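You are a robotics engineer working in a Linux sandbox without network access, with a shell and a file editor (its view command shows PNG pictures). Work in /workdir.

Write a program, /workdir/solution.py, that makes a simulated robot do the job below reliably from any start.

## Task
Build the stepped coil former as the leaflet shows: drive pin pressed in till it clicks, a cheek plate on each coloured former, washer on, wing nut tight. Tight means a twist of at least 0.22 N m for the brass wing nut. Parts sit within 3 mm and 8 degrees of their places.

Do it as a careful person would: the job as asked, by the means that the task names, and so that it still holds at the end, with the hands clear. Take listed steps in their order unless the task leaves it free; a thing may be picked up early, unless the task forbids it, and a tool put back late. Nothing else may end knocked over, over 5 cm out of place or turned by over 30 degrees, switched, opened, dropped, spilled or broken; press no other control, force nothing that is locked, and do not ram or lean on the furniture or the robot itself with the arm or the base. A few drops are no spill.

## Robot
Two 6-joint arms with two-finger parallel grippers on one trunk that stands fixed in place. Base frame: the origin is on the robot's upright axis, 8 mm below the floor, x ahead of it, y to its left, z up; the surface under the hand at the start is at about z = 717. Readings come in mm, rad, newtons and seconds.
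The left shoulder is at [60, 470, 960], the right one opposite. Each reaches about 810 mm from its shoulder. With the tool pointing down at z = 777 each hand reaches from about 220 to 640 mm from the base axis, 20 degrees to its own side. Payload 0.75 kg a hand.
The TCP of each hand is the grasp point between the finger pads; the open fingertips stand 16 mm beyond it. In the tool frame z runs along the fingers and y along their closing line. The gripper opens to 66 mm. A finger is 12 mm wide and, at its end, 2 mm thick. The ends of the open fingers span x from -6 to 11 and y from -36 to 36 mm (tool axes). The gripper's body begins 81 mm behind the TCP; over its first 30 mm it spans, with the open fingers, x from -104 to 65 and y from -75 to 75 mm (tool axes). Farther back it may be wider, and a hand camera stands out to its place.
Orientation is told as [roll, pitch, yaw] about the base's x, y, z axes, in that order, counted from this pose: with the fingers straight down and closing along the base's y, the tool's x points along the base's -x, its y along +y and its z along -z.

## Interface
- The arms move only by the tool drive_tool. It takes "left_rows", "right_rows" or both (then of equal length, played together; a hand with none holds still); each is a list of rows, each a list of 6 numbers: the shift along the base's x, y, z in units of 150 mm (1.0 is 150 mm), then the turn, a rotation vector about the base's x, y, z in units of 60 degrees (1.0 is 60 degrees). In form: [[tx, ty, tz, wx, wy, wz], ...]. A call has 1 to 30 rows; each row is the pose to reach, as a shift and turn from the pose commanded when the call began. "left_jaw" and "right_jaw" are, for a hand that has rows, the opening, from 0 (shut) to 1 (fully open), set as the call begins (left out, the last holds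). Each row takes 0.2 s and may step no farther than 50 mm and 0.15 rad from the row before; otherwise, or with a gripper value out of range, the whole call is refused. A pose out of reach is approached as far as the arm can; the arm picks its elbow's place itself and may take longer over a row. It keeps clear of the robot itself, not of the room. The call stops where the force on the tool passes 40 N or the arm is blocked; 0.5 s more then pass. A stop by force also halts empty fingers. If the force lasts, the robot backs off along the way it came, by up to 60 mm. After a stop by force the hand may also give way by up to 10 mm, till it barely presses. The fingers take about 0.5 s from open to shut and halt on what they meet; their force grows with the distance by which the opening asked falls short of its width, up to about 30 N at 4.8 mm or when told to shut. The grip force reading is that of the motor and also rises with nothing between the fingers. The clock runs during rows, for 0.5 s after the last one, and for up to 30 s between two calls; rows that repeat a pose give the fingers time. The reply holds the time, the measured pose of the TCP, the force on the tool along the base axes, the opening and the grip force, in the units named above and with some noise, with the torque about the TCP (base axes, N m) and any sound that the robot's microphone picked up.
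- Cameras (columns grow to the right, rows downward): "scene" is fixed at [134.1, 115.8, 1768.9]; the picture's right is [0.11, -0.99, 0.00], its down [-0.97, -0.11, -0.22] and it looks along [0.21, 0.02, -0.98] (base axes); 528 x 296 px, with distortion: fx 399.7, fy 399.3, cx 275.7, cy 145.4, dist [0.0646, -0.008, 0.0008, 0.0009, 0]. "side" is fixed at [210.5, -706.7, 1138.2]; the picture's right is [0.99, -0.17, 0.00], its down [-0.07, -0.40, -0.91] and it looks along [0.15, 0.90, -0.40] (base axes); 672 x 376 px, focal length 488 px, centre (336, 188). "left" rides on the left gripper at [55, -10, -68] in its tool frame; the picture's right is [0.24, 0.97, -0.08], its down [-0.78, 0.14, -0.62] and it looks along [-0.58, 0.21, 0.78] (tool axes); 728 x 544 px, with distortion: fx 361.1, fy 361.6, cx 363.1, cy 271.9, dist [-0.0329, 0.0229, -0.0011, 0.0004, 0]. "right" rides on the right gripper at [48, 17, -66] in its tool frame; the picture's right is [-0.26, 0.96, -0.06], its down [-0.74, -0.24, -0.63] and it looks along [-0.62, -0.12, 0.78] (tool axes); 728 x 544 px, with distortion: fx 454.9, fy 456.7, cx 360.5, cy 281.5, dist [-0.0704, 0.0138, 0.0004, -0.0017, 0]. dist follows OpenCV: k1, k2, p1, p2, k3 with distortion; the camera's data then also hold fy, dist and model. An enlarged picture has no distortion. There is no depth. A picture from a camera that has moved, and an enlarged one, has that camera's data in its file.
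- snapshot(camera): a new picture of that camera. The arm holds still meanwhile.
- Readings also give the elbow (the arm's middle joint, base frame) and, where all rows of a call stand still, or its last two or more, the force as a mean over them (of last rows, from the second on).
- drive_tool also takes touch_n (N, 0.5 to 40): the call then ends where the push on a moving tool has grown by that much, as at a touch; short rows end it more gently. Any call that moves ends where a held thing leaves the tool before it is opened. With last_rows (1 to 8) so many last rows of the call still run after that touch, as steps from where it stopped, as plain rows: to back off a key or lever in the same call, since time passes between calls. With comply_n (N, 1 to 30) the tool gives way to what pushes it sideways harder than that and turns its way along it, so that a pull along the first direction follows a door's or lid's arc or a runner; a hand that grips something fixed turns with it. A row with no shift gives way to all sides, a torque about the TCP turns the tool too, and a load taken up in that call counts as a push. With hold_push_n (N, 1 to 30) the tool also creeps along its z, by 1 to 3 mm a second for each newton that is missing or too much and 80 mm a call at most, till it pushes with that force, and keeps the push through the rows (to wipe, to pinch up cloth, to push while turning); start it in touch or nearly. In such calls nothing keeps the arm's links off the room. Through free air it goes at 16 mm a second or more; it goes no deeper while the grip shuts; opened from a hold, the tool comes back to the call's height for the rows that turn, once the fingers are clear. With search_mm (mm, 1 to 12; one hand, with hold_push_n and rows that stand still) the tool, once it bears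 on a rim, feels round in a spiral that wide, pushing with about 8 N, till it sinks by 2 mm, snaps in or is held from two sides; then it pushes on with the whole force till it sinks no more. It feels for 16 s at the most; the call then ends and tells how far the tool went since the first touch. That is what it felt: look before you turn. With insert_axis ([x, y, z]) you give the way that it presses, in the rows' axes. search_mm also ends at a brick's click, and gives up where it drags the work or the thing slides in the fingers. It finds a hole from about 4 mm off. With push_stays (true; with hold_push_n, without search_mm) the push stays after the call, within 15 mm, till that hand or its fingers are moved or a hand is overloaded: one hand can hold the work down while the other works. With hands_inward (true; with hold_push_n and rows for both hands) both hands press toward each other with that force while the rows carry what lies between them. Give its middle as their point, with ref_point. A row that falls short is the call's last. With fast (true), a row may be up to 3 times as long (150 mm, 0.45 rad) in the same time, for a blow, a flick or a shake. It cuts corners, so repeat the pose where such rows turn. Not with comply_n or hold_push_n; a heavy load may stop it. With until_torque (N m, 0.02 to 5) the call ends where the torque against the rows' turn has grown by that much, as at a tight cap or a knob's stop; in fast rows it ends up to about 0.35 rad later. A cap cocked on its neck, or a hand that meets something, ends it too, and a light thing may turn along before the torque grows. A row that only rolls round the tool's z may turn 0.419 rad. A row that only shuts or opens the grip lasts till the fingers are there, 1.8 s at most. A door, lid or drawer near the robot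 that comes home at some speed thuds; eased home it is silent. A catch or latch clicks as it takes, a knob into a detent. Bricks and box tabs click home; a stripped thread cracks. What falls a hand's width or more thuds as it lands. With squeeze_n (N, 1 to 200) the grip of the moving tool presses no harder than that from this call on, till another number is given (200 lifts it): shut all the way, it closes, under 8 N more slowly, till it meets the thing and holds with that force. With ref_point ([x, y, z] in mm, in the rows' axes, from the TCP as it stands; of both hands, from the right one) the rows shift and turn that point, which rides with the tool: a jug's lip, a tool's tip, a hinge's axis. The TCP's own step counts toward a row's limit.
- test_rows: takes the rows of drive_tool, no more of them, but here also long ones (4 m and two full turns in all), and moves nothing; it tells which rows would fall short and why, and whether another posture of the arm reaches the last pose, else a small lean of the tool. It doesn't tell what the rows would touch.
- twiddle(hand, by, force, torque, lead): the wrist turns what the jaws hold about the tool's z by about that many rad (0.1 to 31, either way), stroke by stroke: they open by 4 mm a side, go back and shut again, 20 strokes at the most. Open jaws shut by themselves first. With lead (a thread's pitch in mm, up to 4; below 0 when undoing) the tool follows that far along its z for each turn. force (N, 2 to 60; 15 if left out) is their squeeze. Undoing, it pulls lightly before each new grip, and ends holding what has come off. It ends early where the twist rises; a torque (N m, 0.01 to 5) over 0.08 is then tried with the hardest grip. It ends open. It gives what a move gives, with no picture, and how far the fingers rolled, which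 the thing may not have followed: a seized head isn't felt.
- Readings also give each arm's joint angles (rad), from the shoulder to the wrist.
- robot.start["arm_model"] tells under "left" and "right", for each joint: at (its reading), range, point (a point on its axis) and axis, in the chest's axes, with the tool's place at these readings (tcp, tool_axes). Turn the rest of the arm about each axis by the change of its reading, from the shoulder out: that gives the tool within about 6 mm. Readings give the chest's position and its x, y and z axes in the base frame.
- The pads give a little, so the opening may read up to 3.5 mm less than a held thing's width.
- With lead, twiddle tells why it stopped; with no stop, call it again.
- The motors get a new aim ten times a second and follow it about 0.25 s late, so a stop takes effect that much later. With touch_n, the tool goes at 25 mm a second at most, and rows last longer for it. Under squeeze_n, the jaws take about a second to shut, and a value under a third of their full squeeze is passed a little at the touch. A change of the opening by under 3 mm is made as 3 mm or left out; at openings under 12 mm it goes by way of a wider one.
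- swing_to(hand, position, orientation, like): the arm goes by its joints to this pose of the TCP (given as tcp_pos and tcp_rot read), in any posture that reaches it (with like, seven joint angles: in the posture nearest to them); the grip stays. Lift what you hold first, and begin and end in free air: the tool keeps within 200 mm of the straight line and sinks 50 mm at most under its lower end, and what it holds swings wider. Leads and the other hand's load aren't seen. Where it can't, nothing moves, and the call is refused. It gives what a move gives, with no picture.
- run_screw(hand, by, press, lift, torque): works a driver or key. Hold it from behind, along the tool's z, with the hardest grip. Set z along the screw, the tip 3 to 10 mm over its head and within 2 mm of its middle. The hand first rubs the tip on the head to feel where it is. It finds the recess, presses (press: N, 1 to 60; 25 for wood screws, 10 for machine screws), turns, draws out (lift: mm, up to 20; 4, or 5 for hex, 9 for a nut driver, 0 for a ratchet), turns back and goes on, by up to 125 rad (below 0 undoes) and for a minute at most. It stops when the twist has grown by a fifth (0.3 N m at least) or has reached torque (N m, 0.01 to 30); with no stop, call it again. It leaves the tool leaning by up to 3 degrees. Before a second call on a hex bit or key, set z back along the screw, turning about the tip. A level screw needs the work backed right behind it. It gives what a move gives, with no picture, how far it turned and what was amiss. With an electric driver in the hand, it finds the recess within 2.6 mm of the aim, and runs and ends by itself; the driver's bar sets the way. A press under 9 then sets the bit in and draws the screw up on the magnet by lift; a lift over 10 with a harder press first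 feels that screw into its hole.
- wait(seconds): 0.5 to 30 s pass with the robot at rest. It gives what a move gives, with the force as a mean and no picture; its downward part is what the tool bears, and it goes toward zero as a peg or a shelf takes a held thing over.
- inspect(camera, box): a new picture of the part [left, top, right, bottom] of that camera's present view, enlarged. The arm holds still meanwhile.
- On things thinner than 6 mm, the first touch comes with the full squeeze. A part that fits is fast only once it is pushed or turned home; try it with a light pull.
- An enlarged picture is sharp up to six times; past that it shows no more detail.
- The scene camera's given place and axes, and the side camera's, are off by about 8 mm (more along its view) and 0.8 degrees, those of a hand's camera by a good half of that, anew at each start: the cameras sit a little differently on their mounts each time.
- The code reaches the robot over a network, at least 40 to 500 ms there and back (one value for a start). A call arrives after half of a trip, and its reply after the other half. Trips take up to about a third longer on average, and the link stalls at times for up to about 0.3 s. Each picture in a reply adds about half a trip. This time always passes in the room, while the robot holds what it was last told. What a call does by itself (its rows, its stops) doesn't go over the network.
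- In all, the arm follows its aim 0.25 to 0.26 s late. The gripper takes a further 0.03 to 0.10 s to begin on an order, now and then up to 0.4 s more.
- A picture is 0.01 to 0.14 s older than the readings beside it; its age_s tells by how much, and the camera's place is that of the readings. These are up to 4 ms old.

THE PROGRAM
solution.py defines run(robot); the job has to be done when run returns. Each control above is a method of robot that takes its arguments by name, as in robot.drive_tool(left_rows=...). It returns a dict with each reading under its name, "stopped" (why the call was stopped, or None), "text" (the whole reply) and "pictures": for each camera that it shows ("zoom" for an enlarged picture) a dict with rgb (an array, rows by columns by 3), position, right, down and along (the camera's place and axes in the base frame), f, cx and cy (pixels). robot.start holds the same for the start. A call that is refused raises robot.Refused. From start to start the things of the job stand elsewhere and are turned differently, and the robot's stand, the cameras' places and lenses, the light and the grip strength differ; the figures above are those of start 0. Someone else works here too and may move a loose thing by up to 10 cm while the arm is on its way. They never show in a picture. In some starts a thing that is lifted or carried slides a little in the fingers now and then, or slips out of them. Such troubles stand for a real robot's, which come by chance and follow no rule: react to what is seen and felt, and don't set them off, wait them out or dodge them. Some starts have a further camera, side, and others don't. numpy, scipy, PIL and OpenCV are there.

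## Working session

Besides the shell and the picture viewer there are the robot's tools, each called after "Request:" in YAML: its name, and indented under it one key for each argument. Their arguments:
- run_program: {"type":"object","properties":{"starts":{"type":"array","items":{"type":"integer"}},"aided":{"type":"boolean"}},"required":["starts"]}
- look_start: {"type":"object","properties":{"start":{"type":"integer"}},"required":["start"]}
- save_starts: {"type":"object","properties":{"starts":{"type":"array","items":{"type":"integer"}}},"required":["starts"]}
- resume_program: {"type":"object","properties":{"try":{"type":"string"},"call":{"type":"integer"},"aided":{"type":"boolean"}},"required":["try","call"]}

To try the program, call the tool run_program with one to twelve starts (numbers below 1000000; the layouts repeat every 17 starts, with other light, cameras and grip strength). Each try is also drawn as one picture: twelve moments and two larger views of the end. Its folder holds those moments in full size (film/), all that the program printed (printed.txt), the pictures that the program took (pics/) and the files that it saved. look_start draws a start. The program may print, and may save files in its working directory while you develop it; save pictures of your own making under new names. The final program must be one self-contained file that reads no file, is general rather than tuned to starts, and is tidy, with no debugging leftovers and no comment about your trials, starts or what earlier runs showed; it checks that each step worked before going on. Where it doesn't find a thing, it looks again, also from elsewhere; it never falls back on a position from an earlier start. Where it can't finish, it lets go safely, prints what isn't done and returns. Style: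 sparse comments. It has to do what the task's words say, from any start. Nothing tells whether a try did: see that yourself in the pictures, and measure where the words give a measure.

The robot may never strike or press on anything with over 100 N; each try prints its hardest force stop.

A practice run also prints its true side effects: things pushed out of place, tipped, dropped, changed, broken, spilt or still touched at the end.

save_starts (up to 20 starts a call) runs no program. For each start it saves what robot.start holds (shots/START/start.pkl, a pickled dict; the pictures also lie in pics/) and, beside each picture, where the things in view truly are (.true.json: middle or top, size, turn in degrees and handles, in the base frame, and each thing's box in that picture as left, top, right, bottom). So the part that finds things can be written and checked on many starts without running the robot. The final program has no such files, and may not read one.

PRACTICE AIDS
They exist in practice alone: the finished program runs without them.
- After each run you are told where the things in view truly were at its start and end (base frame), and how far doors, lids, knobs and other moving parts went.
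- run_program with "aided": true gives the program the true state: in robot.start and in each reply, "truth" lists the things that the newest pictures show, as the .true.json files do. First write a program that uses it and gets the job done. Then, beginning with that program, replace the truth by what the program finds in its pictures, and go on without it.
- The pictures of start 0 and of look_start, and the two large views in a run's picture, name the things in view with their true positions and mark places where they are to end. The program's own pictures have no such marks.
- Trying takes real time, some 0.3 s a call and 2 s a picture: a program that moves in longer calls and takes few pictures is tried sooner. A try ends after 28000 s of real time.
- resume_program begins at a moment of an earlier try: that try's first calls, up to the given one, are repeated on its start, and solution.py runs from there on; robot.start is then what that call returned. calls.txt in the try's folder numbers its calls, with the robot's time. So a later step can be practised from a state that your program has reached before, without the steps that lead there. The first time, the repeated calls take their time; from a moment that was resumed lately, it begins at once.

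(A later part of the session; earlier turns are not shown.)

```bash
cd /workdir && cat src/p4.py src/p5.py
```

```text
# ---------------------------------------------------------------- the bench

LANDMARKS = FORMERS + ('cheek', 'mandrel')
STOCK = {**dict.fromkeys(SIZES, 1), 'cheek': len(FORMERS)}
# Nominal height of each thing's top over the table while it lies ready on its board.
READY = {**dict.fromkeys(FORMERS, 20), 'cheek': 22, 'washer': 21, 'nut': 20, 'block': 30, 'mandrel': 30, 'pin': 102}
BOARD = 8.0


class Board(namedtuple('Board', 'pose length width')):
    def rim(self):
        return carry(self.pose, outline(self.length, self.width, 1, 0)[:, :3])

    def distance(self, T):
        return outside(at(inv(self.pose) @ T), self.length, self.width, 1)


class Thing:
    def __init__(self, kind, pose, known=True):
        self.kind, self.pose, self.known = kind, pose, known


class Bench:
    """Knows where things are, and looks for them."""

    def __init__(self, robot):
        self.robot = robot
        self.arms = [Arm(robot, 'left'), Arm(robot, 'right')]
        self.scale, self.table = 0.97, 712.0
        self.things, self.boards, self.stack = [], [], ()

    def shape(self, kind):
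        return shape(kind, self.scale, self.stack if kind == 'mandrel' else ())

    def every(self, kind):
        return [thing for thing in self.things if thing.kind == kind]

    @property
    def mandrel(self):
        return self.every('mandrel')[0]

    def seat(self, kind):
        """Where the next thing belongs, in the mandrel's frame."""
        if kind == 'pin':
            return shift(PIN_X * self.scale, 0, PIN_TOP * self.scale)
        return shift(z=self.scale * sum(SIZES[k][3] for k in self.stack[1:] + (kind,)))

    def other(self, arm):
        return self.arms[arm is self.arms[0]]

    def cruise(self, arm):
        """The height at which the hand and its load pass over the post."""
        hang = TIP + (78 if arm.load and arm.load.kind == 'pin' else 8)
        return self.table + (READY['mandrel'] + POST_TOP) * self.scale + hang + 18

    def park(self, arm):
        place = shift(arm.shoulder[0] + 250, arm.shoulder[1] + 20 * arm.out, self.table + 270) @ DOWNWARD
        if norm(at(place) - at(arm.pose())) > 40:
            arm.travel(place, self.cruise(arm))

    def make_way(self, arm, goal):
        other = self.other(arm)
        if min(apart(other.pose(), T) for T in (goal, arm.pose())) < 380 or other.pose()[1, 3] * other.out < 150:
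            self.park(other)

    def go(self, arm, goal, **options):
        self.make_way(arm, goal)
        arm.travel(goal, self.cruise(arm), **options)

    def look(self, arm):
        pic = arm.look()
        arm.cover_fingers(pic)
        return pic

    def hull(self, kind):
        length, width, r, height = np.array(SIZES[kind]) * self.scale
        return np.vstack([outline(length, width, 0.99 * r, z)[:, :3] for z in (0, -height)])

    def cover_load(self, pic):
        arm = pic.arm
        if arm.load:
            pic.cover(carry(inv(arm.mount) @ arm.held, self.hull(arm.load.kind)))
        return pic

    def viewpoint(self, arm, place, roll, distance=270, sway=0.0, tilts=(0.3, 0.1, -0.1, -0.35)):
        """A pose from which the hand's camera looks down on a place, as steeply as the arm allows."""
        spot = at(arm.mount) + distance * unit([-0.42, -arm.mount[1, 3] / 83, 1])
        yaw = np.arctan2(place[1] - arm.shoulder[1], place[0] - arm.shoulder[0]) + roll
        for tilt, short in product(tilts, (0, 0.12)):
            x, y = place[:2] + short * (arm.shoulder[:2] - place[:2])
            T = shift(x, y, self.table + 20) @ turn(z=yaw) @ turn(sway, tilt) @ DOWNWARD @ shift(*-spot)
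            if 200 < T[0, 3] < max(place[0] + 40, 480) and arm.joints(T) is not None:
                return T
        return None

    def middle_of(self, pic):
        ray = pic.cam[:3, :3] @ [0, -0.25 if pic.arm else 0, 1]
        return (at(pic.cam) + ray * (self.table - pic.cam[2, 3]) / ray[2])[:2]

    def right_colour(self, kind, pic, T):
        """Whether a plate seen at T has its own colour; their outlines differ little."""
        if kind not in FORMERS + ('cheek',):
            return True
        uv = pic.pixels(carry(inv(pic.cam) @ T, self.hull(kind) * [0.72, 0.72, 0]))
        if not pic.shows(uv).any():
            return False
        rgb = np.median(pic.sample(uv[None, pic.shows(uv)], pic.rgb), 1, keepdims=True)
        hue, saturation, _ = cv2.cvtColor(rgb / 255, cv2.COLOR_RGB2HSV)[0, 0]
        colour = 'white' if saturation < 0.28 else min(HUES, key=lambda name: abs(wrap(hue - HUES[name], 360)))
        return colour in ('red', 'yellow') if kind == 'cheek' else colour == kind

    def landmarks_in(self, pic):
        found, middle = [], self.middle_of(pic)
        for kinds, count, period in ((FORMERS, 2, PI), (['cheek'], 5, PI), (['mandrel'], 1, 2 * PI)):
            models = [self.shape(kind) for kind in kinds]
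            top = self.table + READY[kinds[0]] * self.scale
            for kind, model, poses in zip(kinds, models, scan(pic, models, [*middle, top], 220, 2.5, count, period)):
                found += [(kind, fit([pic], model, T, FREE, 6)) for T in poses]
        kept = []
        for kind, f in sorted(found, key=lambda item: -item[1].quality):
            alone = all(apart(f.pose, g.pose) > 20 for _, g in kept)
            if alone and f.quality > 0.8 and f.shown > 0.7 and self.right_colour(kind, pic, f.pose):
                kept.append((kind, f))
        return kept

    def sighting(self, pic, thing, f):
        seen = inv(pic.cam) @ f.pose
        seen[:3, 3] /= self.scale
        return Sighting(pic, thing, seen, f.info)

    def adjust(self, pics, sightings):
        self.scale, marks, misses = calibrate(self.arms, sightings, self.scale)
        note('cal', len(sightings), self.scale, np.median(np.abs(misses), 0) * [1, 1, 1, 57, 57, 57])  #DEV
        for thing, T in marks.items():
            thing.pose = T
        self.table = np.median([T[2, 3] - READY[thing.kind] * self.scale for thing, T in marks.items()])
        for pic in pics:
            pic.cam = pic.arm.pose(pic.q) @ pic.arm.mount

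    def survey(self):
        """Looks over the bench from many sides, calibrates both arms and lists the things."""
        pics, sightings = [], []
        for arm in self.arms:
            far = 430 if arm.out > 0 else -270
            ys = np.linspace(far, 70, 4)
            views = [(350, ys[0], 0, 290, 0), (350, ys[1], -0.9, 260, 0.2), (380, ys[2], -1.9, 280, -0.1),
                     (330, ys[1], -2.5, 230, 0), (330, ys[2], -0.6, 230, -0.2), (380, ys[3], 0, 280, 0),
                     (380, ys[2], 0.7, 260, 0.2), (380, ys[0], 1.5, 270, -0.2), (340, ys[1], 2.4, 280, 0.1),
                     (350, ys[3], 1.0, 260, 0)]
            own = []
            for x, y, *how in views:
                T = self.viewpoint(arm, np.array([x, y]), *how)
                if T is not None:
                    self.go(arm, T, opening=OPEN)
                    own.append(arm.look())
            arm.find_mount(own)
            for pic in own:
                arm.cover_fingers(pic)
                pic.cam = arm.pose(pic.q) @ arm.mount
                pics.append(pic)
                found = self.landmarks_in(pic)
                for kind, f in found:
                    known = [thing for thing in self.every(kind) if apart(thing.pose, f.pose) < 35]
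                    if not known:
                        self.things.append(Thing(kind, f.pose))
                    sightings.append(self.sighting(pic, (known or self.things)[-1], f))
                if found:
                    self.adjust(pics, sightings)
        sightings = []
        for pic, thing in product(pics, self.things):
            f = fit([pic], self.shape(thing.kind), thing.pose, FREE, 1.5)
            if f.quality > 0.8 and f.shown > 0.7:
                sightings.append(self.sighting(pic, thing, f))
        if min(sum(o.pic.arm is arm for o in sightings) for arm in self.arms) < 8:
            raise Trouble('too few parts are in view')
        self.adjust(pics, sightings)
        counts, self.things = Counter(o.mark for o in reversed(sightings)), []
        for thing, count in counts.items():
            mistaken = any(n > count and apart(other.pose, thing.pose) < 20 for other, n in counts.items())
            if not mistaken and thing.pose[2, 3] > self.table and len(self.every(thing.kind)) < STOCK[thing.kind]:
                self.things.append(thing)
        self.list_the_rest(pics)
        for pic in pics: show('survey', pic, [(self.shape(t.kind), t.pose) for t in self.things] + [(Shape(outline(*b[1:], 1, 0), []), b.pose) for b in self.boards])  #DEV
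        note('table', self.table, [(t.kind, at(t.pose).round().tolist(), t.known) for t in self.things], [np.r_[at(b.pose), b[1:]] for b in self.boards])  #DEV

    def list_the_rest(self, pics):
        """Adds the boards, the small things and whatever the survey has not shown yet."""
        for group, others in ((FORMERS, ('mandrel', 'block', 'nut', 'pin')), (('cheek',), ('washer',))):
            seen = [at(thing.pose) for thing in self.things if thing.kind in group]
            if not seen:
                raise Trouble('a board of parts is not in view')
            middle = shift(*np.mean(seen, 0))
            self.boards.append(self.board(pics, middle))
            arm = min(self.arms, key=lambda arm: arm.distance(middle))
            for kind in others + group:
                while len(self.every(kind)) < STOCK[kind]:
                    thing = Thing(kind, middle, known=False)
                    self.things.append(thing)
                    f = self.spot(thing, [pic for pic in pics if pic.arm is arm])
                    if self.convincing(thing, f):
                        thing.pose, thing.known = f.pose, True

    def board(self, pics, middle):
        """The wooden board round middle, told from the table by its warmer colour."""
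        span, top = np.arange(-280, 280, 2.0), self.table + BOARD * self.scale
        grid = np.dstack(np.meshgrid(span + middle[0, 3], span + middle[1, 3], top))
        warmth, voters = np.zeros((2, *grid.shape[:2]))
        for pic in pics:
            uv = pic.pixels(carry(inv(pic.cam), grid))
            red, _, blue = np.moveaxis(pic.sample(uv, pic.rgb), 2, 0)
            warmth += pic.shows(uv) * (red - blue) / (red + blue + 10)
            voters += pic.shows(uv)
        warmth /= np.maximum(voters, 1)
        near = norm(grid - at(middle), axis=2) < 90
        wood = warmth > (np.median(warmth[near]) + np.percentile(warmth[voters > 0], 40)) / 2
        for thing in self.things:
            if thing.kind in FORMERS:
                wood &= outside(carry(inv(thing.pose), grid), *SIZES[thing.kind][:3]) > 5
        labels = cv2.connectedComponents(cv2.morphologyEx(np.uint8(wood), cv2.MORPH_OPEN, np.ones((7, 7))))[1]
        points = grid[np.isin(labels, labels[near]) & (labels > 0)]
        if not len(points):
            raise Trouble('a board of parts is not in view')
        centre, size, degrees = cv2.minAreaRect(np.float32(points[:, :2]))
        return Board(shift(*centre, top) @ turn(z=np.radians(degrees)), *size)

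    def guesses(self, kind, pic):
        """Poses at which a thing might lie in a picture: on a board, on the table or on the post."""
        tops = {READY[kind], SIZES[kind][3] + BOARD}
        areas = [([*self.middle_of(pic), self.table + top * self.scale], 200) for top in tops]
        if self.stack and kind != 'mandrel':
            areas += [(carry(self.mandrel.pose, z * UP), 20) for z in (self.seat(kind)[2, 3], POST_TOP * self.scale)]
        step, period = 1.25 if SIZES[kind][0] < 55 else 2.5, 2 * PI if kind == 'mandrel' else PI
        return [T for area in areas for T in scan(pic, [self.shape(kind)], *area, step, STOCK[kind] + 1, period)[0]]

    def spot(self, thing, pics):
        """The best fit of a thing to all the pictures together."""
        kind, model, fits = thing.kind, self.shape(thing.kind), []
        if kind == 'pin':
            middle = [*np.mean([self.middle_of(pic) for pic in pics], 0), self.table + READY[kind] * self.scale]
            poses = scan_upright(pics, 3 * self.scale, 94 * self.scale, middle, 330, 10)
            fits = [fit(pics, model, T, FLAT, 2) for T in poses if apart(T, self.mandrel.pose) > 40]
            fits.append(fit(pics, model, shift(z=3) @ self.mandrel.pose @ self.seat(kind), FREE, 4))
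        else:
            for pic in pics:
                for T in self.guesses(kind, pic):
                    alone = fit([pic], model, T, FREE, 4)
                    if alone.quality > 0.45 and self.right_colour(kind, pic, alone.pose):
                        starts = (T, FLAT), (level(alone.pose), FLAT), (alone.pose, FREE)
                        fits += [fit(pics, model, *start, 2) for start in starts]
        fits = [f for f in fits if f.shown > 0.7 and f.pose[2, 3] > self.table - 4
                and self.near_boards(f.pose, kind) and self.vacant(thing, f.pose)]
        best = max(fits, key=lambda f: f.quality - 0.03 * (lean(f.pose) > 0.01), default=Fit(thing.pose, 0, 0, None))
        note('spot', kind, at(best.pose), sorted([round(float(f.quality), 2) for f in fits])[::-1][:6])  #DEV
        show('spot ' + kind, pics[-1], [(model, best.pose)])  #DEV
        return best

    def convincing(self, thing, f):
        """Whether a fit leaves no doubt; bare metal and things on the post show fewer of their edges."""
        if thing.kind in ('pin', 'mandrel'):
            return f.quality > 0.6
        return f.quality > (0.65 if apart(f.pose, self.mandrel.pose) < 5 else 0.75)

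    def near_boards(self, T, kind):
        return min(board.distance(T) for board in self.boards) < (230 if kind == 'mandrel' else 140)

    def vacant(self, thing, T):
        """Whether no other thing is known to be at T."""
        others = [other for other in self.things if other.known and other is not thing]
        if thing.kind == 'pin':
            return True
        if self.mandrel in others and apart(T, self.mandrel.pose) < 30:
            return (inv(self.mandrel.pose @ self.seat(thing.kind)) @ T)[2, 3] > -2.5
        return all(norm(at(T) - at(other.pose)) > 10 for other in others)

    def look_around(self, place):
        """Pictures of a place from up to three sides."""
        arm, pics = min(self.arms, key=lambda arm: arm.distance(place) + 150 * bool(arm.load)), []
        views = [self.viewpoint(arm, at(place), roll, 350 if arm.load else 290) for roll in (0, 0.8, -0.8, 1.6, -1.6, 2.3, -2.3)]
        views = sorted([T for T in views if T is not None][:3], key=lambda T: arm.joints(T)[5], reverse=bool(arm.q[5] > 0))
        for T in views:
            self.go(arm, T, opening=None if arm.load else OPEN)
            pics.append(self.cover_load(self.look(arm)))
        return pics

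    def find(self, thing):
        """Looks for a thing where it was last, then around there, then all over the bench."""
        last, fits = shift(*np.clip(at(thing.pose)[:2], [220, -450], [520, 600])), []
        places = [shift(x, y) for x, y in product((220, 340, 460), range(-450, 650, 150))]
        places = [place for place in places if self.near_boards(place, thing.kind)]
        for place in [last] + sorted(places, key=lambda place: abs(apart(place, last) - 90)):
            pics = self.look_around(place)
            if len(pics) > 1:
                fits.append(self.spot(thing, pics))
                if self.convincing(thing, fits[-1]):
                    break
        best = max(fits, key=lambda f: f.quality + self.convincing(thing, f), default=None)
        if best is None or best.quality < 0.55:
            raise Missing(f'the {NAMES[thing.kind]} is nowhere to be seen')
        thing.pose, thing.known = best.pose, True
        note('FOUND', thing.kind, at(thing.pose), lean(thing.pose), best.quality)  #DEV


# ---------------------------------------------------------------- handling

Plan = namedtuple('Plan', 'cost arm spin grip width opening')
# Nominal width between the fingers, depth of the fingertips under the top, depth of the contact.
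GRIPS = {**{kind: (SIZES[kind][1], 9.5, 5) for kind in FORMERS}, 'cheek': (56, 9, 2), 'washer': (30, 7, 1.5),
         'nut': (20, 11, 10), 'wings': (49.4, 6, -2.9), 'pin': (6, 14, 7), 'mandrel': (10, 18, 9)}
TILTS = [0, 0.25, -0.25, 0.5, -0.5]
COMFORT = 552


def hand_clearance(T, width, opening, obstacles):
    """Distance of obstacles from the hand at T while its fingers close from opening to width."""
    x, y, z = carry(inv(T), obstacles).T
    y, height = np.abs(y), TIP - z
    finger = [np.maximum(-1.6 - 0.347 * height - x, x - 8.44 - 0.202 * height),
              np.maximum(width / 2 - y, y - opening / 2 - 1.68 - 0.435 * height), -height]
    camera = [np.abs(x - 50) - 25, y - 40, 65 - height]
    rails = [np.abs(x) - 45, y - 75, 97 - height]
    bracket = [np.abs(x + 20) - 85, y - 35, 97 - height]
    gaps = np.array([finger, camera, rails, bracket])
    return np.min(norm(np.maximum(gaps, 0), axis=1) + np.minimum(gaps.max(1), 0))


def hover(T, height):
    """The hand's pose over T; where it leans so that its camera would look too far, it also draws back."""
    back = max(height - 26, 0) * np.clip(-2 * T[2, 0], 0, 1)
    return shift(z=height - 0.9 * back) @ T @ shift(z=-back)


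class Handler(Bench):
    """Picks things up and carries them."""

    def obstacles(self, but):
        points = [[0, 0, 0]]
        for thing in self.things:
            if thing.known and thing is not but and all(thing is not arm.load for arm in self.arms):
                own = self.shape(thing.kind).lines[:, :3]
                if thing.kind in ('pin', 'mandrel'):
                    tall = own[own[:, 2] > (-60 if thing.kind == 'pin' else 20)]
                    own = np.vstack([own] + [tall + [x, y, 6] for x, y in product((-9, 9), repeat=2)])
                points.append(carry(thing.pose, own))
        return np.vstack(points)

    def floor(self, T):
        """The height of the board or table under a place."""
        return self.table + any(board.distance(T) < 0 for board in self.boards) * BOARD * self.scale

    def grip(self, kind, tilt=0.0, slide=0.0, room=np.inf):
        """The hand's pose in the frame of a thing that it holds across its y, or of the nut held by its wings."""
        _, depth, contact = np.array(GRIPS[kind]) * self.scale
        beyond = (min(depth, room) - contact - 6 * abs(np.sin(tilt))) / np.cos(tilt)
        top = self.seat('mandrel')[2, 3] if kind == 'mandrel' else 0
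        across = turn(z=PI / 2 * (kind == 'wings'))
        return shift(slide, 0, top - contact) @ across @ turn(y=tilt) @ DOWNWARD @ shift(-PAD_X, 0, beyond - TIP)

    def spins(self, kind):
        count = 16 if kind in ('pin', 'washer', 'mandrel') else 2
        return [turn(z=2 * PI * k / count) for k in range(count)]

    def near_post(self, T, width):
        """The price of how close the hand at T comes to the post."""
        axis = carry(self.mandrel.pose, np.outer(np.linspace(0, POST_TOP * self.scale - 3, 40), UP))
        return max(7.5 - hand_clearance(T, width, width + 3, axis), 0) ** 2 / 2

    def strain(self, arm, T, rise):
        return max(arm.strain(T), arm.strain(shift(z=max(rise, 0)) @ T))

    def best_spin(self, arm, kind, grip):
        """The turn of a held thing on the mandrel that suits the arm best, with its strain."""
        seat, choices = self.mandrel.pose @ self.seat(kind) @ shift(z=4 * (kind == 'pin')), []
        rise = 45 if kind == 'pin' else POST_TOP * self.scale + 35 - self.seat(kind)[2, 3]
        for spin in self.spins('washer' if kind == 'nut' else kind):
            T = seat @ spin @ grip
            cost = self.strain(arm, T, rise) + self.near_post(T, GRIPS[kind][0] - 1)
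            choices.append((cost + (kind == 'pin' and spin[0, 0] > 0), spin))
        return min(choices, key=lambda choice: choice[0])

    def plans(self, thing, onward, hold=None):
        """Ways to take a thing, the best first; onward(arm, grip) prices what is to follow."""
        kind, obstacles, plans = thing.kind, self.obstacles(thing), []
        width = GRIPS[hold or kind][0] * self.scale
        room = max(thing.pose[2, 3] - self.floor(thing.pose), SIZES[kind][3] * self.scale) + 1
        tilts = TILTS + [0.63, -0.63, 0.78, -0.78] * (kind in ('pin', 'mandrel'))
        idle = [arm for arm in self.arms if not arm.load]
        for arm, tilt, slide in product(idle, tilts, (0, 10, -10) if kind in FORMERS else (0,)):
            grip = self.grip(hold or kind, tilt, slide, room)
            price = 4 * abs(tilt) + abs(slide) / 12 + onward(arm, grip)
            for spin in self.spins(kind) if price < np.inf else ():
                T = thing.pose @ spin @ grip
                cost = price + arm.strain(T)
                if cost < np.inf:
                    cost = max(cost, price + self.strain(arm, hover(T, 70), self.cruise(arm) - T[2, 3] - 65))
                for spare in (14, 10, 7) if cost < np.inf else ():
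                    opening = min(width + spare, OPEN)
                    crowding = max(3.5 - hand_clearance(T, width, opening, obstacles), 0)
                    plans.append(Plan(cost + crowding / 2 + 5 / spare, arm, spin, grip, width, opening))
        return sorted(plans, key=lambda plan: plan.cost)

    def choose(self, thing, plans):
        refused = []
        for plan in plans:
            T = thing.pose @ plan.spin @ plan.grip
            if plan.cost < 14 and not any(arm is plan.arm and np.allclose(T, other) for arm, other in refused):
                self.make_way(plan.arm, T)
                if plan.arm.clear_of_robot(plan.arm.joints(T)):
                    note('plan', thing.kind, plan.cost, plan.arm.side, 'tilt', lean(plan.grip), plan.opening, len(refused))  #DEV
                    return plan
                refused.append((plan.arm, T))
        return None

    def refresh(self, thing, pics, least=0.55):
        """Updates the pose of a thing that the pictures should show about where it was."""
        model, slack = self.shape(thing.kind), (3, 3, 1.5, *[0.002 if lean(thing.pose) < 0.03 else 0.03] * 2, 0.1)
        f = fit(pics, model, thing.pose, slack, 2.5)
        if f.quality < 0.8:
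            f = max(f, fit(pics, model, thing.pose, slack, 7), key=lambda f: f.quality)
        note('refresh', thing.kind, f.quality, f.shown, gap6(f.pose, thing.pose) * [1, 1, 1, 57, 57, 57])  #DEV
        show(f'{thing.kind} {f.quality:.2f}', pics[-1], [(self.shape(thing.kind), f.pose)])  #DEV
        if f.quality < least:
            raise Trouble(f'the {NAMES[thing.kind]} is not where it was')
        thing.pose = f.pose

    def grasp(self, thing, plan):
        def above(height):
            return hover(thing.pose @ plan.spin @ plan.grip, height)

        arm, kind, pics = plan.arm, thing.kind, []
        self.go(arm, above(70), opening=OPEN)
        for height in (70, 26):
            arm.settle(above(height), 4, 1)
            pics.append(self.look(arm))
            self.refresh(thing, pics, 0.45 if kind == 'pin' else 0.55)
        arm.jaws(plan.opening)
        arm.settle(above(18 if kind in ('pin', 'nut') else 15), 1.0, 3)
        arm.move(above(0), 6)
        note('at grip', gap6(arm.pose(), above(0))[:3])  #DEV
        arm.settle(above(0), 1.2, 2)
        arm.jaws(0, squeeze_n=8 if kind == 'nut' else 200)
        note('width', arm.width, plan.width)  #DEV
        if abs(arm.width + 1 - plan.width) > 2:
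            arm.jaws(0)
        if abs(arm.width + 1 - plan.width) > 3:
            raise Trouble(f'the fingers did not get the {NAMES[kind]}')

    def take(self, thing, plan):
        self.grasp(thing, plan)
        arm, thing.pose = plan.arm, thing.pose @ plan.spin
        arm.load, arm.held = thing, inv(arm.pose()) @ thing.pose
        arm.held[1, 3] = 0
        arm.move(shift(z=35) @ arm.pose(), 12)

    def check_load(self, arm, more=()):
        """Measures how the load sits in the fingers, but for the pin's reach, which only touch tells."""
        pic, kind = self.look(arm), arm.load.kind
        hand, best = arm.pose(pic.q), None
        slack = (1.5, 0.5, 0.05, 0.02, 0.05, 0.01) if kind == 'pin' else (3, 1, 3, 0.02, 0.1, 0.05)
        slides = product((0, 4, -4, 9, -9), (0, 4, -4), np.radians([0, 8, -8, 17, -17, 28, -28]))
        for x, z, tilt in sorted(slides, key=lambda slide: norm(np.array(slide) / [4, 4, 0.17])):
            guess = hand @ shift(PAD_X + x, 0, TIP - 4 + z) @ turn(y=tilt) @ shift(-PAD_X, 0, 4 - TIP) @ arm.held
            f = fit([pic, *more], self.shape(kind), guess, slack, 2.5)
            if best is None or f.quality > best.quality + 0.04:
                best = f
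            if best.quality > 0.9:
                break
        note('held', kind, best.quality, best.shown, log6(inv(hand @ arm.held) @ best.pose) * [1, 1, 1, 57, 57, 57], 'w', arm.width)  #DEV
        for p in (pic, *more): show(f'held {best.quality:.2f}', p, [(self.shape(kind), best.pose)])  #DEV
        if best.quality < 0.45:
            raise Trouble(f'the {NAMES[kind]} sits askew in the fingers')
        along = (inv(best.pose) @ hand @ arm.held)[2, 3] if kind == 'pin' else 0
        arm.held = inv(hand) @ best.pose @ shift(z=along)
        return self.cover_load(pic)

    def let_go(self, arm, rise):
        arm.jaws(arm.width + (8 if arm.unload().kind == 'pin' else 14))
        arm.move(shift(z=rise) @ arm.pose(), 10)

    def clutter(self, but):
        """Points of the other things and of the boards' edges."""
        return np.vstack([self.obstacles(but)[::3]] + [board.rim() for board in self.boards])

    def over_table(self, T, margin):
        """Whether a place lies that far behind the line of the boards' near corners."""
        corners = [min(board.rim(), key=lambda p: p[0]) for board in self.boards]
        xs, ys, _ = np.transpose(sorted(corners, key=lambda p: p[1]))
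        return T[0, 3] > np.interp(T[1, 3], ys, xs) + margin

    def free_place(self, arm, takers):
        """A level resting pose for the load, clear of all else and as handy as can be for the takers."""
        length, width, r, height = np.array(SIZES[arm.load.kind]) * self.scale
        clutter, here, places = self.clutter(arm.load), arm.pose(), []
        for x, y in product(range(245, 480, 12), range(-300, 420, 12)):
            spot = shift(x, y, self.floor(shift(x, y)) + height)
            cost = sum(max(a.distance(spot) - COMFORT, 0) for a in takers) / 20 + apart(spot, here) / 1000
            if cost > 6 or self.boards[1].distance(spot) < 0 or not self.over_table(spot, 40):
                continue
            for yaw in np.arange(12) * PI / 6:
                T = spot @ turn(z=yaw)
                room = outside(carry(inv(T), clutter), length, width + 14, r).min()
                if room > 3:
                    places.append((cost + max(14 - room, 0) / 4 + max(270 - x, 0) / 60, T))
        for _, T in sorted(places, key=lambda place: place[0]):
            hand = T @ inv(arm.held)
            if self.strain(arm, hand, self.cruise(arm) - hand[2, 3]) < 3 and all(
                    a is arm or self.in_reach(a, arm.load.kind, T) for a in takers):
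                if arm.clear_of_robot(arm.joints(hand)):
                    note('place', _, at(T), heading(T))  #DEV
                    return T
        raise Trouble(f'there is no room to set the {NAMES[arm.load.kind]} down')

    def in_reach(self, arm, kind, T):
        grips = (spin @ self.grip(kind, tilt) for tilt in (0, -0.25, -0.5) for spin in self.spins(kind))
        return any(self.strain(arm, T @ grip, 150) < 1.5 for grip in grips)

    def put_down(self, arm, takers):
        place = self.free_place(arm, takers)
        self.go(arm, shift(z=25) @ place @ inv(arm.held))
        with suppress(Trouble):
            self.check_load(arm)
        arm.settle(shift(z=10) @ place @ inv(arm.held), 2, 2)
        arm.move(shift(z=-1.5) @ place @ inv(arm.held), 3, pressing=True)
        self.let_go(arm, 30)

    def outlook(self, arm, aim, pic):
        """A pose beside aim from which the camera sees the mandrel past the load."""
        model, choices = self.shape('mandrel'), []
        mouth = self.scale * np.array([0, 0, POST_TOP] if self.stack else [PIN_X, 0, 0])
        key = Shape(model.lines[norm(model.lines[:, :3] - mouth, axis=1) < 6], model.solids)
        for distance, angle in product((0.1, 20, 35, 50, 65, 80), np.arange(12) * PI / 6):
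            T = shift(distance * np.cos(angle), distance * np.sin(angle)) @ aim
            C = inv(T @ arm.mount) @ self.mandrel.pose
            seen = visible(pic, model, C)[1] + 0.5 * visible(pic, key, C)[1]
            cost = distance / 150 - seen + self.strain(arm, T, self.cruise(arm) - T[2, 3]) / 10
            way = np.linspace(at(T @ arm.held), at(aim @ arm.held), 30) - at(self.mandrel.pose)
            choices.append((cost + 9 * (not self.stack and norm(way[:, :2], axis=1).min() < 15), T))
        return min(choices, key=lambda choice: choice[0])[1]
```

```bash
cd /workdir && cat src/p2.py; cat dev/dry.py dev/head.py dev/full.py dev/o.sh dev/ed.py
```

```text
# ---------------------------------------------------------------- pictures

Fit = namedtuple('Fit', 'pose quality shown info')
FREE = (30, 30, 30, 0.2, 0.2, 0.2)
FLAT = (3, 3, 3, 0.002, 0.002, 0.2)


class Picture:
    """An undistorted picture; cam is the best known pose of its camera."""

    def __init__(self, data):
        self.rgb = np.ascontiguousarray(data['rgb'], np.float32)
        self.light = cv2.GaussianBlur((self.rgb / 255) ** 2.2, (0, 0), 0.8)
        self.f, self.centre = data['f'], np.array([data['cx'], data['cy']]) - 0.5
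        self.cam = shift(*data['position'])
        self.cam[:3, :3] = Rotation.from_matrix(np.c_[data['right'], data['down'], data['along']]).as_matrix()
        self.clear = np.pad(np.ones(np.array(self.rgb.shape[:2]) - 6, np.uint8), 3)
        self.arm = self.q = None

    def pixels(self, points):
        """Where points, given in the camera's frame, are shown."""
        return self.f * points[..., :2] / np.maximum(points[..., 2:], 1.0) + self.centre

    def sample(self, uv, image=None):
        uv = np.clip(uv, -9999, 9999).astype(np.float32)
        return cv2.remap(self.light if image is None else image, uv, None, cv2.INTER_LINEAR,
                         borderMode=cv2.BORDER_REPLICATE)

    def shows(self, uv):
        k = np.clip(np.round(uv), 0, np.array(self.clear.shape[::-1]) - 1).astype(int)
        return self.clear[k[..., 1], k[..., 0]] > 0

    def cover(self, points):
        """Marks what the convex hull of these points, in the camera's frame, hides."""
        uv = self.pixels(points[points[:, 2] > 8])
        if len(uv) > 2:
            hull = cv2.convexHull(np.round(uv).astype(np.int32))
            cv2.fillConvexPoly(self.clear, hull, 0)
            cv2.polylines(self.clear, [hull], True, 0, int(self.f / 40))


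def project(pic, lines, T):
    """Points, pixels and picture normals of edges at the pose T in the camera's frame."""
    points, tangents = carry(T, lines[:, :3]), lines[:, 3:6] @ T[:3, :3].T
    points = points + lines[:, 9:] * unit(np.cross(tangents, points))
    uv = pic.pixels(points)
    along = unit(pic.pixels(points + 0.1 * tangents) - uv)
    return points, uv, np.c_[along[:, 1], -along[:, 0]]


def visible(pic, model, T):
    """The edges that the picture can show, and their share of those that face the camera."""
    points, uv, _ = project(pic, model.lines, T)
    eye, own, walls = at(inv(T)), carry(inv(T), points), model.lines[:, 6:9]
    facing = (np.sum(walls * unit(eye - own), 1) * pic.f > 5 * points[:, 2]) | ~walls.any(1)
    facing &= ~hidden(own, eye, model.solids)
    shown = facing & pic.shows(uv) & (points[:, 2] > 15)
    return model.lines[shown], shown.sum() / max(facing.sum(), 1)


def edge_peaks(pic, uv, normals, reach):
    """Offsets of the three strongest edges across each point, and how far each is trusted."""
    steps = np.arange(-reach - 2, reach + 2.1)
    along = np.c_[-normals[:, 1], normals[:, 0]][:, None]
    across = uv[:, None] + steps[None, :, None] * normals[:, None]
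    strips = [pic.sample(across + k * along) for k in (-3, -1.5, 0, 1.5, 3)]
    profile = np.mean(strips, 0)
    slope = norm(profile[:, 2:] - profile[:, :-2], axis=2) / 2
    slope -= 0.08 * norm(strips[4] + strips[3] - strips[1] - strips[0], axis=2)[:, 1:-1]
    a, b, c = slope[:, :-2], slope[:, 1:-1], slope[:, 2:]
    gain = 116 * (profile[:, 2:-2].mean(2) + 0.004) ** -0.55
    power = np.where((b >= a) & (b > c) & pic.shows(across[:, 2:-2]), b * gain, 0)
    offset = steps[2:-2] + np.clip(0.5 * (a - c) / np.minimum(a - 2 * b + c, -1e-9), -0.5, 0.5)
    best = np.argsort(-power, 1)[:, :3]
    offset, power = np.take_along_axis(offset, best, 1), np.take_along_axis(power, best, 1)
    return offset, np.clip((power - 1.5) / 3, 0, 1) * (0.3 + 0.7 * power / (np.abs(power[:, :1]) + 1e-6))


def fit(pics, model, guess, slack=FREE, reach=4.0):
    """Moves a shape onto the edges within reach; slack tells how far each of its axes may stray."""
    T, prior = guess.copy(), np.diag(np.array(slack, float) ** -2)
    for span in (reach, reach / 2, reach / 4, 0):
        targets, shown = [], 0
        for pic in pics:
            view = inv(pic.cam)
            lines, share = visible(pic, model, view @ T)
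            if len(lines) > 8:
                points, uv, normals = project(pic, lines, view @ T)
                pixels = int(np.clip(span * pic.f / points[:, 2].mean(), 3, 60))
                targets.append((pic, view, lines, uv, normals, pixels, *edge_peaks(pic, uv, normals, pixels)))
                shown = max(shown, share)
        if not targets:
            return Fit(T, 0.0, 0.0, prior)
        for narrow in (2, 3, 4, 6):
            info, pull, hits = np.zeros((6, 6)), np.zeros(6), []
            for pic, view, lines, uv0, normals, pixels, offset, trust in targets:
                C, sigma = view @ T, max(pixels / narrow, 0.7)
                points, uv, _ = project(pic, lines, C)
                miss = offset - np.sum((uv - uv0) * normals, 1)[:, None]
                weight = trust / (1 + (miss / sigma) ** 2) ** 2
                pick = np.arange(len(miss)), np.argmax(weight, 1)
                miss, weight = miss[pick], weight[pick]
                g = np.c_[normals, -np.sum(normals * points[:, :2], 1) / points[:, 2]] * pic.f / points[:, 2:]
                J = np.c_[g @ C[:3, :3], np.cross(points - at(C), g) @ C[:3, :3]]
                info += J.T @ (J * weight[:, None]) / sigma ** 2
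                pull += J.T @ (weight * miss) / sigma ** 2
                hits.append((np.abs(miss) < 1.2) & (weight > 0.01))
            T = T @ exp6(np.linalg.solve(info + prior, pull - prior @ log6(inv(guess) @ T)))
    return Fit(T, np.concatenate(hits).mean(), shown, info)


def edge_maps(pic, xs, ys, z):
    """The picture laid on a level plane, as edge strengths in 12 directions."""
    points = carry(inv(pic.cam), np.stack([*np.meshgrid(xs, ys), np.full((len(ys), len(xs)), z)], -1))
    uv = pic.pixels(points)
    blur = 0.35 * pic.f * (xs[1] - xs[0]) / max(pic.cam[2, 3] - z, 50)
    image = pic.sample(uv, cv2.GaussianBlur(pic.rgb, (0, 0), max(blur, 0.6)))
    valid = cv2.erode((pic.shows(uv) & (points[..., 2] > 20)).astype(np.uint8), np.ones((3, 3)))
    gx, gy = cv2.Sobel(image, -1, 1, 0) / 8, cv2.Sobel(image, -1, 0, 1) / 8
    xx, yy, xy = (gx * gx).sum(2), (gy * gy).sum(2), (gx * gy).sum(2)
    power, maps = valid * (xx + yy) / (xx + yy + 50), []
    for angle in np.arange(12) * PI / 6:
        match = 0.5 + 0.5 * ((xx - yy) * float(np.cos(angle)) + 2 * xy * float(np.sin(angle))) / (xx + yy + 1e-3)
        spread = cv2.dilate(power * np.square(match * match), np.ones((2, 2)))
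        maps.append(cv2.GaussianBlur(spread, (0, 0), 0.7))
    return maps


def scan(pic, models, middle, half, step=2.0, count=3, period=PI):
    """For each shape, the level poses about middle at which its top edges fit the picture best."""
    pad = int(max(norm(m.lines[:, :2], axis=1).max() for m in models) / step) + 3
    n = int(half / step)
    grid = np.arange(-n - pad, n + pad + 1) * step
    xs, ys, size = grid + middle[0], grid + middle[1], 2 * n + 1
    maps, results = {}, []
    for model in models:
        lines = model.lines
        upper = (np.abs(lines[:, 5]) < 0.9) & ~lines[:, 6:9].any(1)
        lines = lines[upper & ~hidden(lines[:, :3], 1e5 * UP, model.solids)][::2]
        heights = 3 * np.round(lines[:, 2] / 3)
        for z in set(heights) - set(maps):
            maps[z] = edge_maps(pic, xs, ys, middle[2] + z)
        turns = max(int(period * norm(lines[:, :2], axis=1).max() / (1.8 * step)), 1)
        best, best_yaw = np.zeros((2, size, size), np.float32)
        for yaw in np.arange(turns) * period / turns:
            cells = np.round(carry(turn(z=yaw), lines[:, :3])[:, :2] / step + 0.5).astype(int) + pad
            ways = np.round((np.arctan2(lines[:, 4], lines[:, 3]) + yaw) * 12 / PI + 6).astype(int) % 12
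            score = np.zeros((size, size), np.float32)
            for (x, y), way, z in zip(cells, ways, heights):
                score += maps[z][way][y:y + size, x:x + size]
            best_yaw[score > best] = yaw
            np.maximum(best, score, out=best)
        found = []
        for _ in range(count):
            y, x = np.unravel_index(np.argmax(best), best.shape)
            if best[y, x] > 0.25 * len(lines):
                found.append(shift(xs[x + pad], ys[y + pad], middle[2]) @ turn(z=best_yaw[y, x]))
            cv2.circle(best, (int(x), int(y)), int(14 / step), 0, -1)
        results.append(found)
    return results


def scan_upright(pics, radius, length, middle, half, count=6):
    """Poses about middle, the height of its top, at which the pictures agree on a standing rod."""
    grid = np.arange(-half, half + 0.1, 1.0)
    xs, ys = np.meshgrid(grid + middle[0], grid + middle[1])
    votes, voters = np.zeros((2, *xs.shape), np.float32)
    for pic in pics:
        view = inv(pic.cam)
        rows, columns = np.indices(pic.clear.shape)
        upright = unit(pic.f * view[:2, 2] - (np.dstack([columns, rows]) - pic.centre) * view[2, 2])
        across = np.float32(upright[..., ::-1] * [1, -1])
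        soft = cv2.GaussianBlur(pic.rgb, (0, 0), 0.9)
        gx, gy = cv2.Sobel(soft, -1, 1, 0) / 8, cv2.Sobel(soft, -1, 0, 1) / 8
        power = np.sum((gx * across[..., :1] + gy * across[..., 1:]) ** 2, 2)
        other = np.sum(gx * gx + gy * gy, 2) - power
        strength = cv2.dilate(power / (power + 12 * other + 12), np.ones((3, 3)))
        for z in middle[2] - np.linspace(0.05, 0.95, 10) * length:
            points = carry(view, np.dstack([xs, ys, np.full_like(xs, z)]))
            uv = pic.pixels(points)
            side = pic.sample(uv, across) * radius * pic.f / np.maximum(points[..., 2:], 20)
            shown = pic.shows(uv) & (points[..., 2] > 20)
            votes += shown * np.sqrt(pic.sample(uv + side, strength) * pic.sample(uv - side, strength))
            voters += shown
    score, found = votes / (voters + 8), []
    for _ in range(count):
        y, x = np.unravel_index(np.argmax(score), score.shape)
        found.append(shift(xs[y, x], ys[y, x], middle[2]))
        cv2.circle(score, (int(x), int(y)), 10, 0, -1)
    return found
import os,sys,json,glob,pickle
os.chdir('/tmp'); exec(compile(open('/workdir/solution.py').read(),'/workdir/solution.py','exec'))
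KIND={'mandrel':'mandrel','brown':'cheek','wide':'washer','drive':'pin','brass':'nut',**{k:k for k in FORMERS}}
class Mock:
    Refused=KeyError
    def __init__(s,k):
        s.start=pickle.load(open(f'/workdir/shots/{k}/start.pkl','rb')); s.r=dict(s.start); s.A={n:Arm(s,n) for n in('left','right')}; s.C={n:a.command(a.q) for n,a in s.A.items()}; s.r['clock']=0; s.n=0
    def test_rows(s,**k): return {'text':''}
    def wait(s,**k): return dict(s.r)
    def inspect(s,camera,box):
        a=s.A[camera]; C=a.forward(a.q)[0]@a.given_mount; return {'pictures':{'zoom':dict(s.start['pictures'][camera],position=at(C),right=C[:3,0],down=C[:3,1],along=C[:3,2])}}
    def drive_tool(s,**k):
        n='left' if 'left_rows' in k else 'right'; a=s.A[n]; rows=np.array(k[n+'_rows'])*ROW_UNITS; assert len(rows)<=30; P=C0=s.C[n]; m=3 if k.get('fast') else 1; json.dumps(k)
        for r in rows:
            T=turn(*r[3:])@C0; T[:3,3]=at(C0)+r[:3]; g=gap6(T,P); assert norm(g[:3])<50*m and norm(g[3:])<.15*m,g; P=T; a.q=a.solve(T,a.q)[0]
        q=a.q
        for _ in range(3): a.q=q-SAG*a.forward(a.q)[1][2]
        b=J.arms[n=='right']; fr=sys._getframe(3).f_locals
        if 'lead' in fr: a.q=fr['q']
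        else: a.q=b.q
        s.C[n]=P; T=a.forward(a.q)[0]; ja=np.zeros(7); ja[JOINTS]=a.q; s.r['clock']+=0.2*len(rows)+.5
        s.r.update({n+'_tcp_pos':at(T),n+'_tcp_rot':Rotation.from_matrix((T@DOWNWARD)[:3,:3]).as_euler('xyz'),n+'_joint angles':ja,'stopped':None})
        names=[f.name for f in traceback.extract_stack()]
        if n+'_jaw' in k:
            w=k[n+'_jaw']*66
            if w==0 and 'grasp' in names: w=sys._getframe(4).f_locals['plan'].width-1
            s.r[n+'_width']=w
        if 'press_pin' in names: s.n+=1; s.r['heard']='snap' if s.n>12 else None
        if 'turn_nut' in names:
            t=J.every('nut')[0]; g=(inv(J.mandrel.pose@J.seat('nut'))@t.pose)[2,3]; t.pose=shift(z=-.15*(g>0))@t.pose; s.r[n+'_ft_torque']=[0,0,0.1+(g<=0)]
        return dict(s.r)
fit=lambda pics,model,guess,slack=None,reach=0: Fit(guess,.95,1,np.eye(6))
for k in map(int,sys.argv[1:]):
    th={(t['name'],tuple(t.get('centre',[0]))):t for f in glob.glob(f'/workdir/shots/{k}/pics/*.true.json') for t in json.load(open(f))['things']}.values()
    J=Job(Spy(Mock(k))); J.scale=sc=round([t['size'][0]/130 for t in th if t['name'].startswith('mandrel')][0],3)
    for t in th:
        a=KIND.get(t['name'].split()[0])
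        if a: J.things.append(Thing(a,shift(*t['centre'][:2],t['foot_top_z'][0]+SIZES[a][3]*sc)@turn(z=np.radians(t['yaw']))))
    J.table=J.mandrel.pose[2,3]-30*sc
    for n in('former board','cheek board'):
        b=[t for t in th if t['name']==n]
        J.boards.append(Board(shift(*b[0]['centre'])@turn(z=np.radians(b[0]['yaw'])),*b[0]['size'][:2]) if b else Board(shift(*np.mean([at(t.pose) for t in J.things if t.kind in('cheek','washer')],0)),250,280))
    Job.spot=lambda self,t,pics: Fit(t.pose,.9,1,None)
    NCALL[0]=0; main(J); print(k,NCALL,CLOCK)


import pickle, os, sys, time, traceback
np.set_printoptions(precision=2, suppress=True, linewidth=220)
LOG = []; NCALL = [0]; NOTES = open('notes.txt', 'w'); CLOCK = [0]
def note(*a):
    print(NCALL[0], *[round(float(x), 3) if isinstance(x, (float, np.floating)) else x for x in a], file=NOTES, flush=True)
def log(tag, **k):
    if 'reply' in k: k['reply'] = {a: b for a, b in k['reply'].items() if a not in ('pictures', 'truth')}
    LOG.append(dict(tag=tag, call=NCALL[0], **k))
def show(tag, pic, items):
    im = pic.rgb[..., ::-1].astype(np.uint8).copy()
    for M, T in items:
        C = inv(pic.cam) @ T; L, _ = visible(pic, M, C)
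        if len(L):
            for u in project(pic, L, C)[1]: cv2.circle(im, tuple(int(v) for v in np.round(u * 16)), 18, (255, 0, 255), -1, cv2.LINE_AA, 4)
    LOG.append(dict(tag='show', name=tag, call=NCALL[0], jpg=cv2.imencode('.jpg', im, [1, 80])[1], cam=pic.cam, clear=cv2.imencode('.png', pic.clear)[1], poses=[T for _, T in items]))
class Spy:
    def __init__(self, robot): self._r = robot; self.start = robot.start; self.Refused = robot.Refused
    def __getattr__(self, name):
        f = getattr(self._r, name)
        def call(**k):
            NCALL[0] += 1; r = f(**k); CLOCK[0] = r.get('clock', CLOCK[0])
            if r.get('stopped'): note('STOPPED', r['stopped'])
            for key in r:
                if 'sound' in key or 'hear' in key: note('SOUND', r[key])
            return r
        return call
def checkpoint(job, tag):
    def flat(a): return {k: v for k, v in a.__dict__.items() if k not in ('robot', 'load', 'arms', 'things', 'mandrel', 'sample', 'boards', 'lens')}
    idx = lambda t: job.things.index(t) if t in job.things else None
    st = dict(job=flat(job), arms=[flat(a) for a in job.arms], things=[t.__dict__ for t in job.things], loads=[idx(a.load) for a in job.arms], call=NCALL[0], clock=CLOCK[0], tag=tag, boards=[tuple(b) for b in job.boards], lens=[dict(a.lens.__dict__, rgb=None, light=None) if tag == 'survey' else None for a in job.arms])
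    LOG.append(dict(tag='state', st=pickle.dumps(st), call=NCALL[0])); note('CHECKPOINT', tag, 't', CLOCK[0], 'cpu', time.process_time())
def restore(robot, cls):
    run_, call = open('/workdir/resume.txt').read().split()
    st = pickle.loads([e for e in pickle.load(open(f'/workdir/runs/{run_}/log.pkl', 'rb')) if e['tag'] == 'state' and e['call'] == int(call)][-1]['st'])
    job = cls.__new__(cls); job.__dict__.update(st['job']); job.robot = robot; NCALL[0] = st['call']
    job.things = [Thing.__new__(Thing) for _ in st['things']]; job.arms = [Arm.__new__(Arm) for _ in st['arms']]
    for t, d in zip(job.things, st['things']): t.__dict__.update(d)
    for a, d, k in zip(job.arms, st['arms'], st['loads']): a.moves_here = 0; a.heard = ''; a.__dict__.update(d); a.robot = robot; a.load = None if k is None else job.things[k]; q = a.q; a.read(robot.start); a.lead = a.lead + q - a.q
    job.boards = [Board(*b) for b in st['boards']]
    for a, d in zip(job.arms, pickle.loads([e for e in pickle.load(open(f'/workdir/runs/{run_}/log.pkl', 'rb')) if e['tag'] == 'state'][0]['st'])['lens']): a.lens = Picture.__new__(Picture); a.lens.__dict__.update(d)
    return job
def run(robot):
    robot = Spy(robot)
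    try:
        main(restore(robot, Job) if robot.start.get('clock', 1) > 0 else Job(robot))
    except Exception:
        note(traceback.format_exc()); print(traceback.format_exc()[-600:])
    finally:
        note('END t', CLOCK[0], 'cpu', time.process_time()); pickle.dump(LOG, open('log.pkl', 'wb'))
def main(j):
    try:
        if not j.things: j.survey(); checkpoint(j, 'survey')
        j.build(); note('DONE'); print('DONE')
    finally: j.withdraw()
#!/bin/bash
cd /workdir; date; grep -E "TROUBLE|DRAG|STOPPED|SOUND|Error|FOUND|TIGHT${2}" runs/$1*/notes.txt | grep -v "FOUND mandrel" | sed "s/runs\/[0-9]*_start//; s/\/notes.txt//" | cut -c1-130 | awk -F: '{c[$1]++; if (c[$1]<=14) print}'; python3 dev/q.py $1
def sub(f,a,b):
    f='/workdir/src/'+f+'.py'; s=open(f).read(); assert s.count(a)==1,(f,a,s.count(a)); open(f,'w').write(s.replace(a,b))
def cut(f,a,b,new):
    """replace from marker a up to (not including) marker b (None: to the end)"""
    f='/workdir/src/'+f+'.py'; s=open(f).read(); assert s.count(a)==1,(f,a,s.count(a)); i=s.index(a); k=len(s) if b is None else s.index(b,i+1); open(f,'w').write(s[:i]+new+s[k:])
```

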